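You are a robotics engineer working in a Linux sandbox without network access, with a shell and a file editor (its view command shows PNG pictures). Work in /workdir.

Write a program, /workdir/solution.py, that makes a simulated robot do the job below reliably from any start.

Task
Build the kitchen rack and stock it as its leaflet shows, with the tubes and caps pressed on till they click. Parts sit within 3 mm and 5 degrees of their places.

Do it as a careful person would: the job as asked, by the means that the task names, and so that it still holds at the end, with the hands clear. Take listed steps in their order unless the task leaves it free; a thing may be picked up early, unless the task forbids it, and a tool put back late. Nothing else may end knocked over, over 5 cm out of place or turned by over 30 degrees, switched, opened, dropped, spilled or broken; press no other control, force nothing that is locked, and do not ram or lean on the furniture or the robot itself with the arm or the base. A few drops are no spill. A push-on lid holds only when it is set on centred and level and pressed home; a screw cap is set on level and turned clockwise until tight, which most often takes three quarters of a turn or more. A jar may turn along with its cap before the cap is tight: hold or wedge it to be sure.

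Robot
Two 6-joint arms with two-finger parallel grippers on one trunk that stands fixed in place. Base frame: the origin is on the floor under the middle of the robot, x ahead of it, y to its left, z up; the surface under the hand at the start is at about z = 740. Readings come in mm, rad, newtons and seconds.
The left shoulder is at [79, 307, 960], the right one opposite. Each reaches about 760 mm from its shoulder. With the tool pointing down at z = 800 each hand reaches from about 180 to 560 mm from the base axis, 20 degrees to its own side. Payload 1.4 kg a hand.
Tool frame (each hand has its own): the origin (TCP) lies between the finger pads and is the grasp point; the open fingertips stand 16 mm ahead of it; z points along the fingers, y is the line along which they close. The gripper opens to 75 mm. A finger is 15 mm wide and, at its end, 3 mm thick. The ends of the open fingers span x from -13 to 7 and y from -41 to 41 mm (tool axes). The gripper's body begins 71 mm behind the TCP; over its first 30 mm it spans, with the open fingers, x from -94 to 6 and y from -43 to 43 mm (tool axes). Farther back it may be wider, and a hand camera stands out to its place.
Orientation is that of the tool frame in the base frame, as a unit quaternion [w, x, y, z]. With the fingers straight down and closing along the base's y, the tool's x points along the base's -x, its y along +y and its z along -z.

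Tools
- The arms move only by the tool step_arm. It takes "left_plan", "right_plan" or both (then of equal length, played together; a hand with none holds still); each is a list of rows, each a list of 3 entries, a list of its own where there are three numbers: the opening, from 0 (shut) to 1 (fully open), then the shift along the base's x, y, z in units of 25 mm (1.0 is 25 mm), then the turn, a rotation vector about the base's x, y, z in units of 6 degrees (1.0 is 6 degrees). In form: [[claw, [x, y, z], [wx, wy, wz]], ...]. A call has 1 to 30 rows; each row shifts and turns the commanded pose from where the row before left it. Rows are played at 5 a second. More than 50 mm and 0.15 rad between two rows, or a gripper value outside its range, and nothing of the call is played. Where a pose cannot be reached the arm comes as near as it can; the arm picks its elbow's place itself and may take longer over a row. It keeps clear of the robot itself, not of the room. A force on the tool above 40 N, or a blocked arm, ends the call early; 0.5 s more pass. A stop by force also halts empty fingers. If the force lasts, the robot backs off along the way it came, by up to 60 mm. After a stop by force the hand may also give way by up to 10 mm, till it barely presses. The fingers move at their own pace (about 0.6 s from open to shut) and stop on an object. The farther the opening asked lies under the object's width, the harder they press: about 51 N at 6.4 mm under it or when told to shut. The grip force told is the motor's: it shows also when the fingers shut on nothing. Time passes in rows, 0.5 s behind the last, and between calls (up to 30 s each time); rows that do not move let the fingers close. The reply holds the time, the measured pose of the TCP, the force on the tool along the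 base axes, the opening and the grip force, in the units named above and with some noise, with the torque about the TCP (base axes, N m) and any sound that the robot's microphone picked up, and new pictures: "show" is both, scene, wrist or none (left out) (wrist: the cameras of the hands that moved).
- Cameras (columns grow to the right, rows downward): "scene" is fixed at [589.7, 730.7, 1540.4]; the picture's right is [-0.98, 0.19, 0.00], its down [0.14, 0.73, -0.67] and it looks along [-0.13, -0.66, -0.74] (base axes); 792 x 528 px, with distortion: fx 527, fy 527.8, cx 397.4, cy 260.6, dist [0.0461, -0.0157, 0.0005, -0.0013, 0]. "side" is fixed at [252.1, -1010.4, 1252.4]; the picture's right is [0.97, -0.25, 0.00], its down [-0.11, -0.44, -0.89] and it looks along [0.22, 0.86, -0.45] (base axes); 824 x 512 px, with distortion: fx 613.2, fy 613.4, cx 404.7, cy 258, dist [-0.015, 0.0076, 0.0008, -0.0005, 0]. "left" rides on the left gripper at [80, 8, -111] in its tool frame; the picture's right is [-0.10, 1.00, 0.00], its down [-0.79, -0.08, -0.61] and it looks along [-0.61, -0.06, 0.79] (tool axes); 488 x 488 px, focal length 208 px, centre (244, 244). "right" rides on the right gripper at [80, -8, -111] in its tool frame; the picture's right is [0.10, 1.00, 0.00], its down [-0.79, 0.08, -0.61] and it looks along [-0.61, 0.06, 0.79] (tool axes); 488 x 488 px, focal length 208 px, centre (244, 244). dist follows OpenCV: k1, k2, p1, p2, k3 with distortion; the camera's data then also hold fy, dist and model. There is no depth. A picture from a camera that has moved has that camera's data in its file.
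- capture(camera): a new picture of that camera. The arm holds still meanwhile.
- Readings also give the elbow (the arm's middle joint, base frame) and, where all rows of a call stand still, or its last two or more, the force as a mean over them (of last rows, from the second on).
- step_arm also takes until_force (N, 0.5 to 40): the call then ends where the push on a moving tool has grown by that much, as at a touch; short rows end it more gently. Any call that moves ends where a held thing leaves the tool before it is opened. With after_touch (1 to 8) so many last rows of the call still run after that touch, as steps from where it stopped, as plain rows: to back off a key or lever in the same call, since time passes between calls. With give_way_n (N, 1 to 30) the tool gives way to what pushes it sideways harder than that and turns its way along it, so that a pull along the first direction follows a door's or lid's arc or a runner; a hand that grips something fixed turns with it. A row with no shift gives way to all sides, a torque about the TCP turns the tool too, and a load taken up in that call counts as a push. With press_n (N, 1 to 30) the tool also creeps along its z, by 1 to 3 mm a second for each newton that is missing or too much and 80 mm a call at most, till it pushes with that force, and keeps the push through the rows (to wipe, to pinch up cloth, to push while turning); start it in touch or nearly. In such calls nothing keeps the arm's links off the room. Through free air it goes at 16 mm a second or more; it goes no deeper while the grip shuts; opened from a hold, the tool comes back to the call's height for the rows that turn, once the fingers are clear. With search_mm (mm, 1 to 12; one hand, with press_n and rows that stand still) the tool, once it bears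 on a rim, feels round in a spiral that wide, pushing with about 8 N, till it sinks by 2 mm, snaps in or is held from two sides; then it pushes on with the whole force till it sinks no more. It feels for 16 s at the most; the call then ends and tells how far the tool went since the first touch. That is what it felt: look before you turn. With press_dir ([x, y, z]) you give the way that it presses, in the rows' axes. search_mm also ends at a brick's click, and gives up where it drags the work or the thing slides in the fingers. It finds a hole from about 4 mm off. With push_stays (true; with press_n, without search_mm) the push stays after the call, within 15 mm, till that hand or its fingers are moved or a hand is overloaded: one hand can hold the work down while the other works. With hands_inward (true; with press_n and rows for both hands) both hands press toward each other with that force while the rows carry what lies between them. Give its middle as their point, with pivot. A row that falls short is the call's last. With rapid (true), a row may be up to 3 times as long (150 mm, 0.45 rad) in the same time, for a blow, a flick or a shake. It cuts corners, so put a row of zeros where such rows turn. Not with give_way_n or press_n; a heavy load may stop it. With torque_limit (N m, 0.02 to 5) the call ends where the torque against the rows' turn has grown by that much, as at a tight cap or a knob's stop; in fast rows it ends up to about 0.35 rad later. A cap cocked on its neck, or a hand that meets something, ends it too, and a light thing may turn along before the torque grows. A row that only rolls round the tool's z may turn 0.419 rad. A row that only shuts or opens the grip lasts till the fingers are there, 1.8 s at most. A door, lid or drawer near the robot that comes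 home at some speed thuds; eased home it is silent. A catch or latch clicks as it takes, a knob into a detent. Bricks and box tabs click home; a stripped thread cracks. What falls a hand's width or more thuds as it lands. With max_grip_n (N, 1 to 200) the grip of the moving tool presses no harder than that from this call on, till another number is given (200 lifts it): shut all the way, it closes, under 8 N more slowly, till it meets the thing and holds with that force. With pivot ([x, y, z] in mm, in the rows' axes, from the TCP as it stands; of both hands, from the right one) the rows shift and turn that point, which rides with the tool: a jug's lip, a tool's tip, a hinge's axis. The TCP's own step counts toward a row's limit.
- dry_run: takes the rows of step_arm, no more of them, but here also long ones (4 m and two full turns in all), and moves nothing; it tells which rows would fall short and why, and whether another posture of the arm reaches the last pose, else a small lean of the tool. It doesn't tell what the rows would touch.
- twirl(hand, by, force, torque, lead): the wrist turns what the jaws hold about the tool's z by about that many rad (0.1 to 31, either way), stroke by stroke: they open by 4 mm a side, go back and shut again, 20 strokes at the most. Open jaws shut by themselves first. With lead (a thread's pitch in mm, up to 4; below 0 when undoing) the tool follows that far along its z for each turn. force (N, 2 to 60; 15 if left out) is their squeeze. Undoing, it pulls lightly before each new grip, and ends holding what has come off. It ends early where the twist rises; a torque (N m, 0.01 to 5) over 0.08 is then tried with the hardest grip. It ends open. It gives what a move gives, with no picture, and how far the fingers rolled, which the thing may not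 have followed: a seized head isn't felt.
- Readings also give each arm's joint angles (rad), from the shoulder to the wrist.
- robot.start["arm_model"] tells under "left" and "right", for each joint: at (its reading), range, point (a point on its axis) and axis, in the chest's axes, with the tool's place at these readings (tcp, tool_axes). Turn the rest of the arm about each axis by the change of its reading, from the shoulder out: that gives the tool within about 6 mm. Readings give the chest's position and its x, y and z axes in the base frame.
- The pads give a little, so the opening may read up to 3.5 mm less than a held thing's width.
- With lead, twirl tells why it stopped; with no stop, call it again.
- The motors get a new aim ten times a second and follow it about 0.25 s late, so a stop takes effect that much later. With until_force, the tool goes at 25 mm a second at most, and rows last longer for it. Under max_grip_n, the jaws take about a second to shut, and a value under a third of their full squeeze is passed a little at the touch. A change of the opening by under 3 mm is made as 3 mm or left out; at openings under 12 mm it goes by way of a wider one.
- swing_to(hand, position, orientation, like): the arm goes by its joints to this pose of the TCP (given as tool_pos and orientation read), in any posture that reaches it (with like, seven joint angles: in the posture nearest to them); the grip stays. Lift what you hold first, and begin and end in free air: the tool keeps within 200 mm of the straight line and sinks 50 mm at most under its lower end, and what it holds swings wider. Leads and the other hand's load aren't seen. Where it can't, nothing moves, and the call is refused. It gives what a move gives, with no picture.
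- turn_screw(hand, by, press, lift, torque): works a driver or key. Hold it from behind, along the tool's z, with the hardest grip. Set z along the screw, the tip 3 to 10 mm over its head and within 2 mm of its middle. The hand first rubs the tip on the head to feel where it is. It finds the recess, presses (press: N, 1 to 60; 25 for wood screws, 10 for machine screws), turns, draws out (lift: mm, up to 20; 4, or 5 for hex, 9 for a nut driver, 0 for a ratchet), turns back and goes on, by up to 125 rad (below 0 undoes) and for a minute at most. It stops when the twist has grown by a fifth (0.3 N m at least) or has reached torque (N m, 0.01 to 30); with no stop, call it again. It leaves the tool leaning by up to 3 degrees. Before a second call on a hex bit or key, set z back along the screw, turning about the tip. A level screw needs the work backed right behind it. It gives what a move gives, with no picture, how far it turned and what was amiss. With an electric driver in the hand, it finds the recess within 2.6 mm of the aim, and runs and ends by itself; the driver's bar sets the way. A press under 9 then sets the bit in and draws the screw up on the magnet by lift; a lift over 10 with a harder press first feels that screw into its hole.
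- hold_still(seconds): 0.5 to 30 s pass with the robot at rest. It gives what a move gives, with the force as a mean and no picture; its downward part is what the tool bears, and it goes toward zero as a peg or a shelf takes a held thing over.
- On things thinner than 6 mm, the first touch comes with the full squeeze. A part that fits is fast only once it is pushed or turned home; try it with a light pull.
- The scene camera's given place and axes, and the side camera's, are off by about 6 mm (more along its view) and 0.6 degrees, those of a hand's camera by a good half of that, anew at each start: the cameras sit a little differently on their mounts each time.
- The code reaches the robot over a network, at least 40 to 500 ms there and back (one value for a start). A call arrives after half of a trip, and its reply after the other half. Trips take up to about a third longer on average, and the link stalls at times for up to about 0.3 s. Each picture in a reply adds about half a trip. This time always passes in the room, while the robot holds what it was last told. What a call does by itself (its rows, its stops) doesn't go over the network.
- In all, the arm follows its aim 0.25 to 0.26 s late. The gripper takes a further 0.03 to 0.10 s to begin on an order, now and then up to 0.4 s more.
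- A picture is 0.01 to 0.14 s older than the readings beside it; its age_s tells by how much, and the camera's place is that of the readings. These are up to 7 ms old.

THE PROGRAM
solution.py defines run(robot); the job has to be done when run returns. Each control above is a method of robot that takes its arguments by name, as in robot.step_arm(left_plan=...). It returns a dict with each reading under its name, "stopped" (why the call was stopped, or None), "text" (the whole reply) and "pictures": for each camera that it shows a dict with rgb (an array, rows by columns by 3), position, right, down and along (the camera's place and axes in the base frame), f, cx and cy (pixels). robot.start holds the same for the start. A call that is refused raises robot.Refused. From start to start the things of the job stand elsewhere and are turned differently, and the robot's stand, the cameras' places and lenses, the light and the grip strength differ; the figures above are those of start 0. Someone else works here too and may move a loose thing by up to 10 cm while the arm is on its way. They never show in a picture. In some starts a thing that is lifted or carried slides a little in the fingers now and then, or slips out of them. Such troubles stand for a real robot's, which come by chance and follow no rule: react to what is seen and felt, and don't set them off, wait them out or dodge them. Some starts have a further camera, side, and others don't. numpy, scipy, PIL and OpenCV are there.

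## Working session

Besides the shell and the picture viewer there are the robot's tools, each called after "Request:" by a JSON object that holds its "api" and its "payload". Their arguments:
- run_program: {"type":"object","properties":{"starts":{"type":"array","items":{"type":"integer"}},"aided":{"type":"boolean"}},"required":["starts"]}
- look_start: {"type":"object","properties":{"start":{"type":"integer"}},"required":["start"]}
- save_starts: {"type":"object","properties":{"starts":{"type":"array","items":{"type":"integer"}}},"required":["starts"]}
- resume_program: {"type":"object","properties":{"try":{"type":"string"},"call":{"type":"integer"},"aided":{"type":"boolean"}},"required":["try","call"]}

Start 0 reads:
t: 0.0
left_tool_pos: [292.8, 408.0, 985.2]
left_orientation: [-0.005, -0.004, 1.0, 0.003]
left_ft_force: [0.2, 1.1, 0.1]
left_torque: [-0.02, -0.02, -0.02]
left_gripper_width: 74.9
left_grasp_force: 0.0
left_joint angles: [-0.37, 0.101, 0.0, 1.7, 1.347, 1.58, -0.36]
left_elbow: [104.0, 317.0, 1223.0]
right_tool_pos: [335.4, -209.0, 958.6]
right_orientation: [0.003, -0.004, 1.0, 0.004]
right_ft_force: [-0.3, -0.2, 0.1]
right_torque: [0.01, -0.01, 0.04]
right_gripper_width: 74.9
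right_grasp_force: 0.1
right_joint angles: [0.276, 0.225, 0.0, 1.658, 1.251, 1.564, 0.265]
right_elbow: [136.0, -278.9, 1216.9]
chest position: [-0.1, 0.0, 960.0]
chest axes: [[1.0, -0.0004, 0.0], [0.0004, 1.0, 0.0], [0.0, 0.0, 1.0]]
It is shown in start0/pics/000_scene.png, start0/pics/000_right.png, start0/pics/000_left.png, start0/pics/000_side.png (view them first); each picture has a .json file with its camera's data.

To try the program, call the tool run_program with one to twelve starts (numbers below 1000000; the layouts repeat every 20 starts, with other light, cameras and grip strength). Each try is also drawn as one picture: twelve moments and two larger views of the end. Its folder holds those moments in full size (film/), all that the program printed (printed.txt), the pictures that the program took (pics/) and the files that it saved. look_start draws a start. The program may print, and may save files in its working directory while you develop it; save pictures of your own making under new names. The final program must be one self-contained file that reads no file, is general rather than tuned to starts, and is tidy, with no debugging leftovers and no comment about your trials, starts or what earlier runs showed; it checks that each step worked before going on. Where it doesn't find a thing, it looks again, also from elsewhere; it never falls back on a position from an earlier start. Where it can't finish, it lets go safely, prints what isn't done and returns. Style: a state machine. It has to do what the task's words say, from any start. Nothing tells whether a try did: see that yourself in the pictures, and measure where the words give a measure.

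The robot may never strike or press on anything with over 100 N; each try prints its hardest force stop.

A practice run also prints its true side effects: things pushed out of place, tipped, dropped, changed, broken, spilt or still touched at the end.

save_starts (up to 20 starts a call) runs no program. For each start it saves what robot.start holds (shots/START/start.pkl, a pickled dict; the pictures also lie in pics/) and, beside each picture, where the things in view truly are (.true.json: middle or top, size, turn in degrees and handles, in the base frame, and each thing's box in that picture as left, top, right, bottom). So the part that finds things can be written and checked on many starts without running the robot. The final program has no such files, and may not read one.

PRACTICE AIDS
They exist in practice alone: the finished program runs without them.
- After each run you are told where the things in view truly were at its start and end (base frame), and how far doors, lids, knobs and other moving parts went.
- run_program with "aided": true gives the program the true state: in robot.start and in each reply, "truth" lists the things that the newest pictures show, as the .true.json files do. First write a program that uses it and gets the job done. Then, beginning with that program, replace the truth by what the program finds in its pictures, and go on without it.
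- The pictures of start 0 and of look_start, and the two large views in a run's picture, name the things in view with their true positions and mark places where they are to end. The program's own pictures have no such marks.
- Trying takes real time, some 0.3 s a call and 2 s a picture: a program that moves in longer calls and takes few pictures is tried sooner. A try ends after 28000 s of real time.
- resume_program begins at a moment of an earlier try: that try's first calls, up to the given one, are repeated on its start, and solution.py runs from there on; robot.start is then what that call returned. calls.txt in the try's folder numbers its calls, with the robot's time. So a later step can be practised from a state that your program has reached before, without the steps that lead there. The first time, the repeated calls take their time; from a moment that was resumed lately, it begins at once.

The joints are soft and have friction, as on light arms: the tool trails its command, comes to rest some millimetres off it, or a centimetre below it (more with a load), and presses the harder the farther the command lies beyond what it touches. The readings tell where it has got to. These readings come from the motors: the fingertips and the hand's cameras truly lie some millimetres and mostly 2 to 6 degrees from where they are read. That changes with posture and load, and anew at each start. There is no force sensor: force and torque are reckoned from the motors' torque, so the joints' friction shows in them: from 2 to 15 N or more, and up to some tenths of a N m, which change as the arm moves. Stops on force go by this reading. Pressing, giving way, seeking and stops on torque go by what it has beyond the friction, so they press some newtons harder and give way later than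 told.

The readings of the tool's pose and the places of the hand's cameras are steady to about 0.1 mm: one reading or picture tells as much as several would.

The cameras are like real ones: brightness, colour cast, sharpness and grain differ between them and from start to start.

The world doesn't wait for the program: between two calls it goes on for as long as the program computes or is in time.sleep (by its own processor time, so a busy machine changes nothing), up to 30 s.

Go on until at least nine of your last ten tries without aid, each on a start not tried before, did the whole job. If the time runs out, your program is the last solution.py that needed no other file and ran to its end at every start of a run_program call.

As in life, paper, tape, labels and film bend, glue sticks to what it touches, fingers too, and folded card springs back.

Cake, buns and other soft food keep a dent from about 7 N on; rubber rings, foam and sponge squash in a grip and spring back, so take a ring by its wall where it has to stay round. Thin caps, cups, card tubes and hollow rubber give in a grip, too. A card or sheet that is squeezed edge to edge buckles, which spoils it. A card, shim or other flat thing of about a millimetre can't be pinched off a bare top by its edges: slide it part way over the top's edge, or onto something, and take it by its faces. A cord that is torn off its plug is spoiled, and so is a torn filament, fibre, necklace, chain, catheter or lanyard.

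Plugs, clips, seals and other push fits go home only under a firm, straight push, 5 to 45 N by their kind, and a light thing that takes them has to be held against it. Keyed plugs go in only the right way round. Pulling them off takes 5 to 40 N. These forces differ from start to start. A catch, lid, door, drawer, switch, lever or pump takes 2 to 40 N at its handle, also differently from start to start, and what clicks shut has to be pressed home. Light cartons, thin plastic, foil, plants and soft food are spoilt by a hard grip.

```bash
cd /workdir; ls -laR . | head -60; for f in start0/pics/*.json; do echo $f; cat $f; echo; done; nproc; free -g; python3 -V
```

```text
.:
total 16
drwxr-xr-x  4 agent agent 4096 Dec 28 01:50 .
drwxr-xr-x 22 root  root  4096 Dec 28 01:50 ..
drwxr-xr-x  2 agent agent 4096 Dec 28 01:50 pics
drwxr-xr-x  3 agent agent 4096 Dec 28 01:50 start0

./pics:
total 8
drwxr-xr-x 2 agent agent 4096 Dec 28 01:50 .
drwxr-xr-x 4 agent agent 4096 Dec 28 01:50 ..

./start0:
total 12
drwxr-xr-x 3 agent agent 4096 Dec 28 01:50 .
drwxr-xr-x 4 agent agent 4096 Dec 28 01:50 ..
drwxr-xr-x 2 agent agent 4096 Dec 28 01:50 pics

./start0/pics:
total 1708
drwxr-xr-x 2 agent agent   4096 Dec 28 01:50 .
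drwxr-xr-x 3 agent agent   4096 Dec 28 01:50 ..
-rw-r--r-- 1 agent agent    195 Jan  1  1970 000_left.json
-rw-r--r-- 1 agent agent 270008 Jan  1  1970 000_left.png
-rw-r--r-- 1 agent agent    196 Jan  1  1970 000_right.json
-rw-r--r-- 1 agent agent 350599 Jan  1  1970 000_right.png
-rw-r--r-- 1 agent agent    274 Jan  1  1970 000_scene.json
-rw-r--r-- 1 agent agent 608848 Jan  1  1970 000_scene.png
-rw-r--r-- 1 agent agent    276 Jan  1  1970 000_side.json
-rw-r--r-- 1 agent agent 489788 Jan  1  1970 000_side.png
start0/pics/000_left.json
{"position": [213.3, 414.7, 1097.5], "right": [0.088, 0.9961, 0.0051], "down": [0.7934, -0.0732, 0.6043], "along": [0.6023, -0.0491, -0.7968], "f": 207.7, "cx": 244.0, "cy": 244.0, "age_s": 0.04}
start0/pics/000_right.json
{"position": [255.2, -217.4, 1068.4], "right": [-0.107, 0.9942, 0.0086], "down": [0.7825, 0.0789, 0.6176], "along": [0.6134, 0.0728, -0.7865], "f": 207.7, "cx": 244.0, "cy": 244.0, "age_s": 0.019}
start0/pics/000_scene.json
{"position": [589.7, 730.7, 1540.4], "right": [-0.9815, 0.1914, 0.0], "down": [0.1419, 0.7277, -0.671], "along": [-0.1284, -0.6586, -0.7415], "f": 527.0, "cx": 397.4, "cy": 260.6, "fy": 527.8, "dist": [0.0461, -0.0157, 0.0005, -0.0013, 0], "model": "radial", "age_s": 0.062}
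start0/pics/000_side.json
{"position": [252.1, -1010.4, 1252.4], "right": [0.9686, -0.2486, 0.0], "down": [-0.1127, -0.4391, -0.8914], "along": [0.2216, 0.8634, -0.4533], "f": 613.2, "cx": 404.7, "cy": 258.0, "fy": 613.4, "dist": [-0.015, 0.0076, 0.0008, -0.0005, 0], "model": "radial", "age_s": 0.073}
2
               total        used        free      shared  buff/cache   available
Mem:               3           0           3           0           0           3
Swap:              0           0           0
Python 3.13.15
```

View /workdir/start0/pics/000_scene.png

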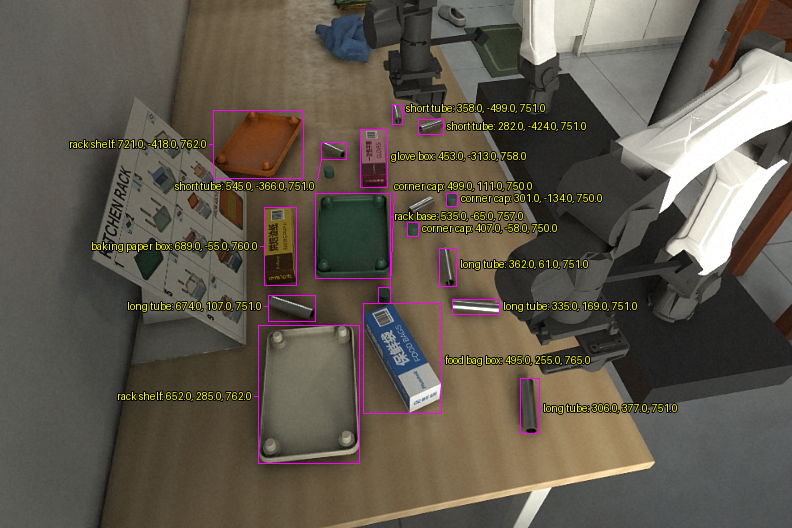

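View /workdir/start0/pics/000_right.png

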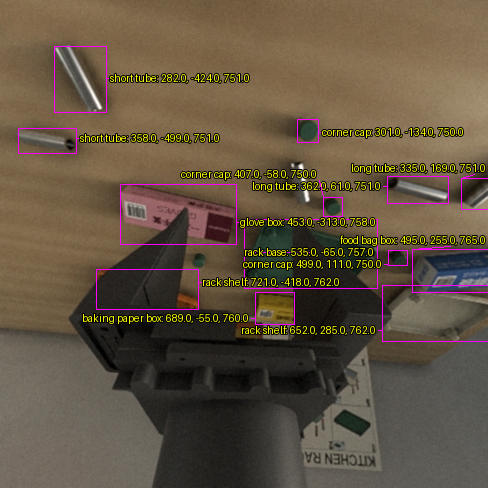

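View /workdir/start0/pics/000_left.png

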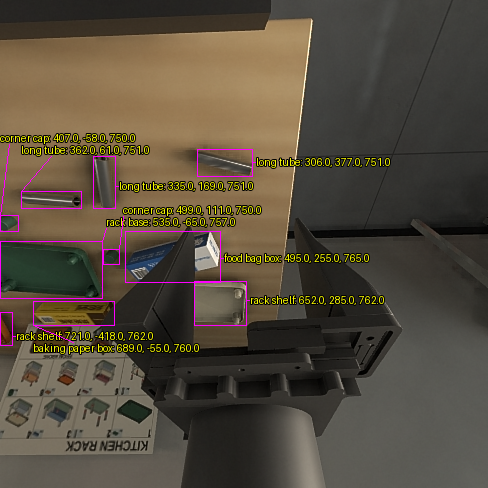

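View /workdir/start0/pics/000_side.png

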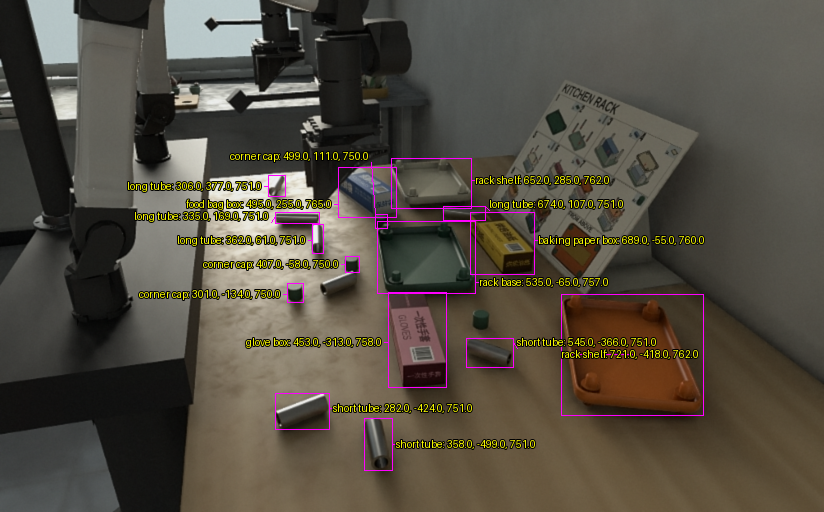

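Request:
{"api": "save_starts", "payload": {"starts": [0,1,2,3,4,5,6,7,8,9,10,11,12,13,14,15,16,17,18,19]}}

```text
shots/0: start.pkl, pics/000_scene.true.json, pics/000_right.true.json, pics/000_left.true.json, pics/000_side.true.json
shots/1: start.pkl, pics/000_scene.true.json, pics/000_right.true.json, pics/000_left.true.json, pics/000_side.true.json
shots/2: start.pkl, pics/000_scene.true.json, pics/000_right.true.json, pics/000_left.true.json, pics/000_side.true.json
shots/3: start.pkl, pics/000_scene.true.json, pics/000_right.true.json, pics/000_left.true.json, pics/000_side.true.json
shots/4: start.pkl, pics/000_scene.true.json, pics/000_right.true.json, pics/000_left.true.json, pics/000_side.true.json
shots/5: start.pkl, pics/000_scene.true.json, pics/000_right.true.json, pics/000_left.true.json, pics/000_side.true.json
shots/6: start.pkl, pics/000_scene.true.json, pics/000_right.true.json, pics/000_left.true.json, pics/000_side.true.json
shots/7: start.pkl, pics/000_scene.true.json, pics/000_right.true.json, pics/000_left.true.json, pics/000_side.true.json
shots/8: start.pkl, pics/000_scene.true.json, pics/000_right.true.json, pics/000_left.true.json, pics/000_side.true.json
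shots/9: start.pkl, pics/000_scene.true.json, pics/000_right.true.json, pics/000_left.true.json, pics/000_side.true.json
shots/10: start.pkl, pics/000_scene.true.json, pics/000_right.true.json, pics/000_left.true.json, pics/000_side.true.json
shots/11: start.pkl, pics/000_scene.true.json, pics/000_right.true.json, pics/000_left.true.json, pics/000_side.true.json
shots/12: start.pkl, pics/000_scene.true.json, pics/000_right.true.json, pics/000_left.true.json, pics/000_side.true.json
shots/13: start.pkl, pics/000_scene.true.json, pics/000_right.true.json, pics/000_left.true.json, pics/000_side.true.json
shots/14: start.pkl, pics/000_scene.true.json, pics/000_right.true.json, pics/000_left.true.json, pics/000_side.true.json
shots/15: start.pkl, pics/000_scene.true.json, pics/000_right.true.json, pics/000_left.true.json, pics/000_side.true.json
shots/16: start.pkl, pics/000_scene.true.json, pics/000_right.true.json, pics/000_left.true.json, pics/000_side.true.json
shots/17: start.pkl, pics/000_scene.true.json, pics/000_right.true.json, pics/000_left.true.json, pics/000_side.true.json
shots/18: start.pkl, pics/000_scene.true.json, pics/000_right.true.json, pics/000_left.true.json, pics/000_side.true.json
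shots/19: start.pkl, pics/000_scene.true.json, pics/000_right.true.json, pics/000_left.true.json, pics/000_side.true.json
```

```bash
cd /workdir; ls -la shots/0 shots/0/pics; cat shots/0/pics/000_scene.true.json; echo; python3 -c "
import pickle
d=pickle.load(open('shots/0/start.pkl','rb'))
for k,v in d.items():
    if k=='pictures':
        for c,p in v.items():
            print(c,{kk:(vv.shape if hasattr(vv,'shape') else vv) for kk,vv in p.items()})
    else: print(k,':',v)
"; pip list 2>/dev/null
```

```text
shots/0:
total 3876
drwxr-xr-x  3 agent agent    4096 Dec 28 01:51 .
drwxr-xr-x 22 agent agent    4096 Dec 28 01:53 ..
drwxr-xr-x  2 agent agent    4096 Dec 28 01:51 pics
-rw-r--r--  1 agent agent 3954335 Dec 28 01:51 start.pkl

shots/0/pics:
total 1728
drwxr-xr-x 2 agent agent   4096 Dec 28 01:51 .
drwxr-xr-x 3 agent agent   4096 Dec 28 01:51 ..
-rw-r--r-- 1 agent agent    195 Jan  1  1970 000_left.json
-rw-r--r-- 1 agent agent 267205 Jan  1  1970 000_left.png
-rw-r--r-- 1 agent agent   2566 Jan  1  1970 000_left.true.json
-rw-r--r-- 1 agent agent    196 Jan  1  1970 000_right.json
-rw-r--r-- 1 agent agent 352875 Jan  1  1970 000_right.png
-rw-r--r-- 1 agent agent   2660 Jan  1  1970 000_right.true.json
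-rw-r--r-- 1 agent agent    274 Jan  1  1970 000_scene.json
-rw-r--r-- 1 agent agent 616249 Jan  1  1970 000_scene.png
-rw-r--r-- 1 agent agent   2752 Jan  1  1970 000_scene.true.json
-rw-r--r-- 1 agent agent    276 Jan  1  1970 000_side.json
-rw-r--r-- 1 agent agent 482984 Jan  1  1970 000_side.png
-rw-r--r-- 1 agent agent   2752 Jan  1  1970 000_side.true.json
{"time_s": 0.0, "things": [{"name": "rack base", "centre": [535.0, -65.0, 757.0], "size": [230.0, 150.0, 35.0], "yaw": -98.0, "tilt": 0, "foot_top_z": [740.0, 775.0], "box": [315, 193, 390, 278]}, {"name": "rack shelf", "centre": [652.0, 285.0, 762.0], "size": [230.0, 150.0, 44.0], "yaw": -95.0, "tilt": 0, "foot_top_z": [740.0, 784.0], "box": [258, 325, 359, 463]}, {"name": "rack shelf", "centre": [721.0, -418.0, 762.0], "size": [230.0, 150.0, 44.0], "yaw": -113.0, "tilt": 0, "foot_top_z": [740.0, 784.0], "box": [213, 110, 303, 178]}, {"name": "food bag box", "centre": [495.0, 255.0, 765.0], "size": [180.0, 56.0, 50.0], "yaw": -75.0, "tilt": 0, "foot_top_z": [740.0, 790.0], "box": [363, 303, 441, 413]}, {"name": "glove box", "centre": [453.0, -313.0, 758.0], "size": [180.0, 56.0, 36.0], "yaw": -97.0, "tilt": 0, "foot_top_z": [740.0, 776.0], "box": [360, 129, 387, 187]}, {"name": "baking paper box", "centre": [689.0, -55.0, 760.0], "size": [180.0, 56.0, 40.0], "yaw": -92.0, "tilt": 0, "foot_top_z": [740.0, 780.0], "box": [264, 207, 296, 285]}, {"name": "long tube", "centre": [674.0, 107.0, 751.0], "size": [22.0, 22.0, 85.0], "yaw": 58.0, "tilt": 90, "foot_top_z": [740.0, 762.0], "box": [268, 295, 315, 321]}, {"name": "short tube", "centre": [282.0, -424.0, 751.0], "size": [22.0, 22.0, 60.0], "yaw": -72.0, "tilt": 90, "foot_top_z": [740.0, 762.0], "box": [418, 119, 443, 134]}, {"name": "corner cap", "centre": [301.0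, -134.0, 750.0], "size": [24.0, 24.0, 21.0], "yaw": 18.0, "tilt": 0, "foot_top_z": [740.0, 761.0], "box": [446, 193, 457, 206]}, {"name": "long tube", "centre": [335.0, 169.0, 751.0], "size": [22.0, 22.0, 85.0], "yaw": -106.0, "tilt": 90, "foot_top_z": [740.0, 762.0], "box": [452, 299, 499, 314]}, {"name": "short tube", "centre": [545.0, -366.0, 751.0], "size": [22.0, 22.0, 60.0], "yaw": -137.0, "tilt": 90, "foot_top_z": [740.0, 762.0], "box": [321, 142, 346, 159]}, {"name": "corner cap", "centre": [499.0, 111.0, 750.0], "size": [24.0, 24.0, 21.0], "yaw": 19.0, "tilt": 0, "foot_top_z": [740.0, 761.0], "box": [378, 287, 390, 303]}, {"name": "long tube", "centre": [362.0, 61.0, 751.0], "size": [22.0, 22.0, 85.0], "yaw": -7.0, "tilt": 90, "foot_top_z": [740.0, 762.0], "box": [439, 248, 456, 286]}, {"name": "short tube", "centre": [358.0, -499.0, 751.0], "size": [22.0, 22.0, 60.0], "yaw": -4.0, "tilt": 90, "foot_top_z": [740.0, 762.0], "box": [392, 104, 402, 124]}, {"name": "corner cap", "centre": [407.0, -58.0, 750.0], "size": [24.0, 24.0, 21.0], "yaw": -57.0, "tilt": 0, "foot_top_z": [740.0, 761.0], "box": [407, 222, 418, 236]}, {"name": "long tube", "centre": [306.0, 377.0, 751.0], "size": [22.0, 22.0, 85.0], "yaw": 164.0, "tilt": 90, "foot_top_z": [740.0, 762.0], "box": [520, 378, 539, 433]}]}
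stopped : None
text : t: 0.0
left_tool_pos: [292.8, 408.0, 985.2]
left_orientation: [-0.005, -0.004, 1.0, 0.003]
left_ft_force: [0.2, 1.1, 0.1]
left_torque: [-0.02, -0.02, -0.02]
left_gripper_width: 74.9
left_grasp_force: 0.0
left_joint angles: [-0.37, 0.101, 0.0, 1.7, 1.347, 1.58, -0.36]
left_elbow: [104.0, 317.0, 1223.0]
right_tool_pos: [335.4, -209.0, 958.6]
right_orientation: [0.003, -0.004, 1.0, 0.004]
right_ft_force: [-0.3, -0.2, 0.1]
right_torque: [0.01, -0.01, 0.04]
right_gripper_width: 74.9
right_grasp_force: 0.1
right_joint angles: [0.276, 0.225, 0.0, 1.658, 1.251, 1.564, 0.265]
right_elbow: [136.0, -278.9, 1216.9]
chest position: [-0.1, 0.0, 960.0]
chest axes: [[1.0, -0.0004, 0.0], [0.0004, 1.0, 0.0], [0.0, 0.0, 1.0]]
t : 0.0
left_tool_pos : [292.8, 408.0, 985.2]
left_orientation : [-0.005, -0.004, 1.0, 0.003]
left_ft_force : [0.2, 1.1, 0.1]
left_torque : [-0.02, -0.02, -0.02]
left_gripper_width : 74.9
left_grasp_force : 0.0
left_joint angles : [-0.37, 0.101, 0.0, 1.7, 1.347, 1.58, -0.36]
left_elbow : [104.0, 317.0, 1223.0]
right_tool_pos : [335.4, -209.0, 958.6]
right_orientation : [0.003, -0.004, 1.0, 0.004]
right_ft_force : [-0.3, -0.2, 0.1]
right_torque : [0.01, -0.01, 0.04]
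right_gripper_width : 74.9
right_grasp_force : 0.1
right_joint angles : [0.276, 0.225, 0.0, 1.658, 1.251, 1.564, 0.265]
right_elbow : [136.0, -278.9, 1216.9]
chest position : [-0.1, 0.0, 960.0]
chest axes : [[1.0, -0.0004, 0.0], [0.0004, 1.0, 0.0], [0.0, 0.0, 1.0]]
scene {'position': (3,), 'right': (3,), 'down': (3,), 'along': (3,), 'f': 527.0, 'cx': 397.4, 'cy': 260.6, 'fy': 527.8, 'dist': (5,), 'model': 'radial', 'age_s': 0.062, 'rgb': (528, 792, 3)}
right {'position': (3,), 'right': (3,), 'down': (3,), 'along': (3,), 'f': 207.7, 'cx': 244.0, 'cy': 244.0, 'age_s': 0.019, 'rgb': (488, 488, 3)}
left {'position': (3,), 'right': (3,), 'down': (3,), 'along': (3,), 'f': 207.7, 'cx': 244.0, 'cy': 244.0, 'age_s': 0.04, 'rgb': (488, 488, 3)}
side {'position': (3,), 'right': (3,), 'down': (3,), 'along': (3,), 'f': 613.2, 'cx': 404.7, 'cy': 258.0, 'fy': 613.4, 'dist': (5,), 'model': 'radial', 'age_s': 0.073, 'rgb': (512, 824, 3)}
arm_model : {'left': {'at': [-0.36966, 0.10158, 0.0, 1.69978, 1.34809, 1.57917, -0.35971], 'range': [[-2.58309, 3.01942], [-1.53589, 2.05949], [0.0, 0.0], [0.03491, 3.05433], [-1.53589, 1.53589], [0.03491, 3.10669], [-2.05949, 2.05949]], 'point': [[60.0, 300.0, -40.9], [78.7, 307.2, 0.0], [78.7, 307.2, 0.0], [103.6, 316.9, 262.6], [338.8, 408.0, 265.0], [375.1, 422.1, 190.7], [337.9, 408.0, 155.7]], 'axis': [[0.0, 0.0, -1.0], [-0.3613, 0.9324, 0.0], [0.0, 0.0, 0.0], [-0.3613, 0.9324, 0.0], [-0.3613, 0.9324, 0.0], [0.9324, 0.3613, -0.008], [0.0105, -0.005, 0.9999]], 'slides': [False, False, False, False, False, False, False], 'tcp': [292.5, 408.2, 25.2], 'tool_axes': [[-0.9999, -0.0099, 0.0104], [-0.0099, 0.9999, 0.0051], [-0.0105, 0.005, -0.9999]]}, 'right': {'at': [0.27559, 0.22515, 0.0, 1.65754, 1.25175, 1.56434, 0.26581], 'range': [[-2.58309, 3.01942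], [-1.53589, 2.05949], [0.0, 0.0], [0.03491, 3.05433], [-1.53589, 1.53589], [0.03491, 3.10669], [-2.05949, 2.05949]], 'point': [[60.0, -300.0, -40.9], [79.2, -294.5, 0.0], [79.2, -294.5, 0.0], [135.9, -278.5, 257.3], [378.0, -210.0, 239.3], [416.6, -199.1, 165.6], [378.7, -209.6, 130.0]], 'axis': [[0.0, 0.0, 1.0], [-0.2722, 0.9623, 0.0], [0.0, 0.0, 0.0], [-0.2722, 0.9623, 0.0], [-0.2722, 0.9623, 0.0], [-0.9622, -0.2722, -0.0072], [0.0051, 0.0082, -1.0]], 'slides': [False, False, False, False, False, False, False], 'tcp': [335.4, -209.0, -1.2], 'tool_axes': [[-0.9999, -0.0098, -0.0052], [-0.0098, 0.9999, 0.0082], [0.0051, 0.0082, -1.0]]}}
```

```bash
cd /workdir; python3 -c "
import pickle,json,glob
import numpy as np
from PIL import Image
for s in range(20):
    d=pickle.load(open(f'shots/{s}/start.pkl','rb'))
    print(s,list(d['pictures']),[ (p['rgb'].shape,p['f']) for p in d['pictures'].values()], d['pictures']['scene']['position'], d['chest position'], d['left_tool_pos'], d['right_tool_pos'])
ims=[Image.open(f'shots/{s}/pics/000_scene.png').convert('RGB') for s in range(20)]
for k in range(0,20,4):
    W=max(i.width for i in ims[k:k+4]);H=max(i.height for i in ims[k:k+4])
    m=Image.new('RGB',(2*W,2*H))
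    for j,i in enumerate(ims[k:k+4]): m.paste(i,((j%2)*W,(j//2)*H))
    m.save(f'/tmp/m{k//4}.png')
"; python3 -c "
import cv2,scipy,numpy,PIL;print(cv2.__version__,scipy.__version__,numpy.__version__,PIL.__version__)"; python3 -c "import matplotlib" ; python3 -c "import torch"; python3 -c "import sklearn"; which gcc g++ cc
```

```text
0 ['scene', 'right', 'left', 'side'] [((528, 792, 3), 527.0), ((488, 488, 3), 207.7), ((488, 488, 3), 207.7), ((512, 824, 3), 613.2)] [ 589.7  730.7 1540.4] [-0.1, 0.0, 960.0] [292.8, 408.0, 985.2] [335.4, -209.0, 958.6]
1 ['scene', 'right', 'left', 'side'] [((528, 792, 3), 572.0), ((488, 488, 3), 207.7), ((488, 488, 3), 207.7), ((512, 824, 3), 683.3)] [ 130.5  820.4 1602.2] [-0.1, -0.0, 959.9] [348.1, 243.3, 958.7] [270.2, -52.0, 1007.3]
2 ['scene', 'right', 'left', 'side'] [((528, 792, 3), 514.4), ((488, 488, 3), 207.7), ((488, 488, 3), 207.7), ((512, 824, 3), 683.3)] [ 760.  -674.5 1600.3] [0.0, -0.0, 960.0] [299.7, 550.8, 958.9] [320.5, -96.7, 958.7]
3 ['scene', 'right', 'left', 'side'] [((528, 792, 3), 706.8), ((488, 488, 3), 207.7), ((488, 488, 3), 207.7), ((512, 824, 3), 683.3)] [  40.9 1058.3 1759.4] [0.0, 0.0, 960.0] [305.8, 133.5, 986.4] [324.2, -80.6, 959.9]
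4 ['scene', 'right', 'left', 'side'] [((528, 792, 3), 457.5), ((488, 488, 3), 207.7), ((488, 488, 3), 207.7), ((512, 824, 3), 586.1)] [ 591.8  647.3 1619.8] [-0.1, -0.1, 959.9] [285.0, 426.8, 958.4] [291.3, -163.9, 1027.7]
5 ['scene', 'right', 'left', 'side'] [((528, 792, 3), 706.8), ((488, 488, 3), 207.7), ((488, 488, 3), 207.7), ((512, 824, 3), 654.3)] [-131.5 1104.4 1700.2] [0.1, 0.1, 960.0] [290.1, 165.6, 1028.3] [313.1, -116.1, 958.9]
6 ['scene', 'right', 'left', 'side'] [((528, 792, 3), 542.9), ((488, 488, 3), 207.7), ((488, 488, 3), 207.7), ((512, 824, 3), 683.3)] [ 662.1  862.9 1566.6] [-0.2, -0.0, 959.9] [291.3, 269.7, 1026.0] [296.3, -400.2, 954.6]
7 ['scene', 'right', 'left', 'side'] [((528, 792, 3), 621.1), ((488, 488, 3), 207.7), ((488, 488, 3), 207.7), ((512, 824, 3), 602.4)] [  54.9 -348.5 1743.4] [-0.0, -0.0, 960.0] [327.7, 224.4, 1010.3] [285.5, -421.7, 994.7]
8 ['scene', 'right', 'left', 'side'] [((528, 792, 3), 706.8), ((488, 488, 3), 207.7), ((488, 488, 3), 207.7), ((512, 824, 3), 611.3)] [ 106.3 1091.  1570.2] [-0.0, 0.1, 960.0] [349.7, 182.9, 959.0] [314.8, -113.0, 959.0]
9 ['scene', 'right', 'left', 'side'] [((528, 792, 3), 706.8), ((488, 488, 3), 207.7), ((488, 488, 3), 207.7), ((512, 824, 3), 560.8)] [ -96.  1200.6 1755.3] [-0.0, -0.1, 960.0] [309.9, 318.1, 1027.0] [299.6, -389.1, 956.1]
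10 ['scene', 'right', 'left', 'side'] [((528, 792, 3), 431.7), ((488, 488, 3), 207.7), ((488, 488, 3), 207.7), ((512, 824, 3), 609.5)] [ 775.4 -536.6 1618.8] [0.1, 0.1, 960.0] [332.7, 216.3, 958.6] [324.7, -84.9, 959.0]
11 ['scene', 'right', 'left', 'side'] [((528, 792, 3), 505.5), ((488, 488, 3), 207.7), ((488, 488, 3), 207.7), ((512, 824, 3), 599.2)] [ 738.  -538.  1679.6] [0.1, 0.3, 959.8] [355.4, 172.7, 959.1] [312.9, -118.0, 1002.4]
12 ['scene', 'right', 'left', 'side'] [((528, 792, 3), 599.4), ((488, 488, 3), 207.7), ((488, 488, 3), 207.7), ((512, 824, 3), 683.3)] [ 216.5 -595.5 1744.5] [0.0, -0.1, 959.8] [339.0, 205.1, 958.6] [268.5, -61.2, 958.6]
13 ['scene', 'right', 'left', 'side'] [((528, 792, 3), 648.5), ((488, 488, 3), 207.7), ((488, 488, 3), 207.7), ((512, 824, 3), 568.6)] [ 243.5  858.9 1729. ] [-0.1, 0.0, 960.1] [350.4, 182.8, 958.8] [275.9, -435.3, 1000.8]
14 ['scene', 'right', 'left', 'side'] [((528, 792, 3), 534.2), ((488, 488, 3), 207.7), ((488, 488, 3), 207.7), ((512, 824, 3), 671.0)] [ 256.1  770.  1469.3] [0.1, -0.0, 960.0] [309.7, 129.5, 987.2] [303.9, -138.2, 1013.4]
15 ['scene', 'right', 'left', 'side'] [((528, 792, 3), 706.8), ((488, 488, 3), 207.7), ((488, 488, 3), 207.7), ((512, 824, 3), 683.3)] [ 101.5 1103.1 1630.4] [-0.1, 0.1, 960.0] [325.5, 82.1, 958.9] [340.2, -200.9, 958.8]
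16 ['scene', 'right', 'left', 'side'] [((528, 792, 3), 500.6), ((488, 488, 3), 207.7), ((488, 488, 3), 207.7), ((512, 824, 3), 672.6)] [ 747.3 -658.  1662.7] [-0.1, -0.1, 960.0] [321.3, 96.9, 958.6] [309.5, -124.6, 990.8]
17 ['scene', 'right', 'left', 'side'] [((528, 792, 3), 620.6), ((488, 488, 3), 207.7), ((488, 488, 3), 207.7), ((512, 824, 3), 673.8)] [ 149.2  905.  1588. ] [0.1, -0.1, 959.8] [294.1, 266.8, 996.1] [271.3, -39.7, 958.7]
18 ['scene', 'right', 'left', 'side'] [((528, 792, 3), 525.5), ((488, 488, 3), 207.7), ((488, 488, 3), 207.7), ((512, 824, 3), 559.5)] [ 830.2 -688.8 1559.8] [-0.1, 0.0, 960.1] [282.0, 425.0, 956.7] [313.9, -240.7, 1016.1]
19 ['scene', 'right', 'left', 'side'] [((528, 792, 3), 706.8), ((488, 488, 3), 207.7), ((488, 488, 3), 207.7), ((512, 824, 3), 600.7)] [-103.5 1404.9 1930.5] [0.1, -0.2, 960.0] [319.9, 277.5, 981.3] [270.2, -48.5, 958.7]
4.12.0 1.16.1 2.3.5 12.3.0Traceback (most recent call last):
  File "<string>", line 1, in <module>
    import matplotlib
ModuleNotFoundError: No module named 'matplotlib'
Traceback (most recent call last):
  File "<string>", line 1, in <module>
    import torch
ModuleNotFoundError: No module named 'torch'
Traceback (most recent call last):
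  File "<string>", line 1, in <module>
    import sklearn
ModuleNotFoundError: No module named 'sklearn'
which: no gcc in (/usr/local/sbin:/usr/local/bin:/usr/sbin:/usr/bin:/sbin:/bin)
which: no g++ in (/usr/local/sbin:/usr/local/bin:/usr/sbin:/usr/bin:/sbin:/bin)
which: no cc in (/usr/local/sbin:/usr/local/bin:/usr/sbin:/usr/bin:/sbin:/bin)
```

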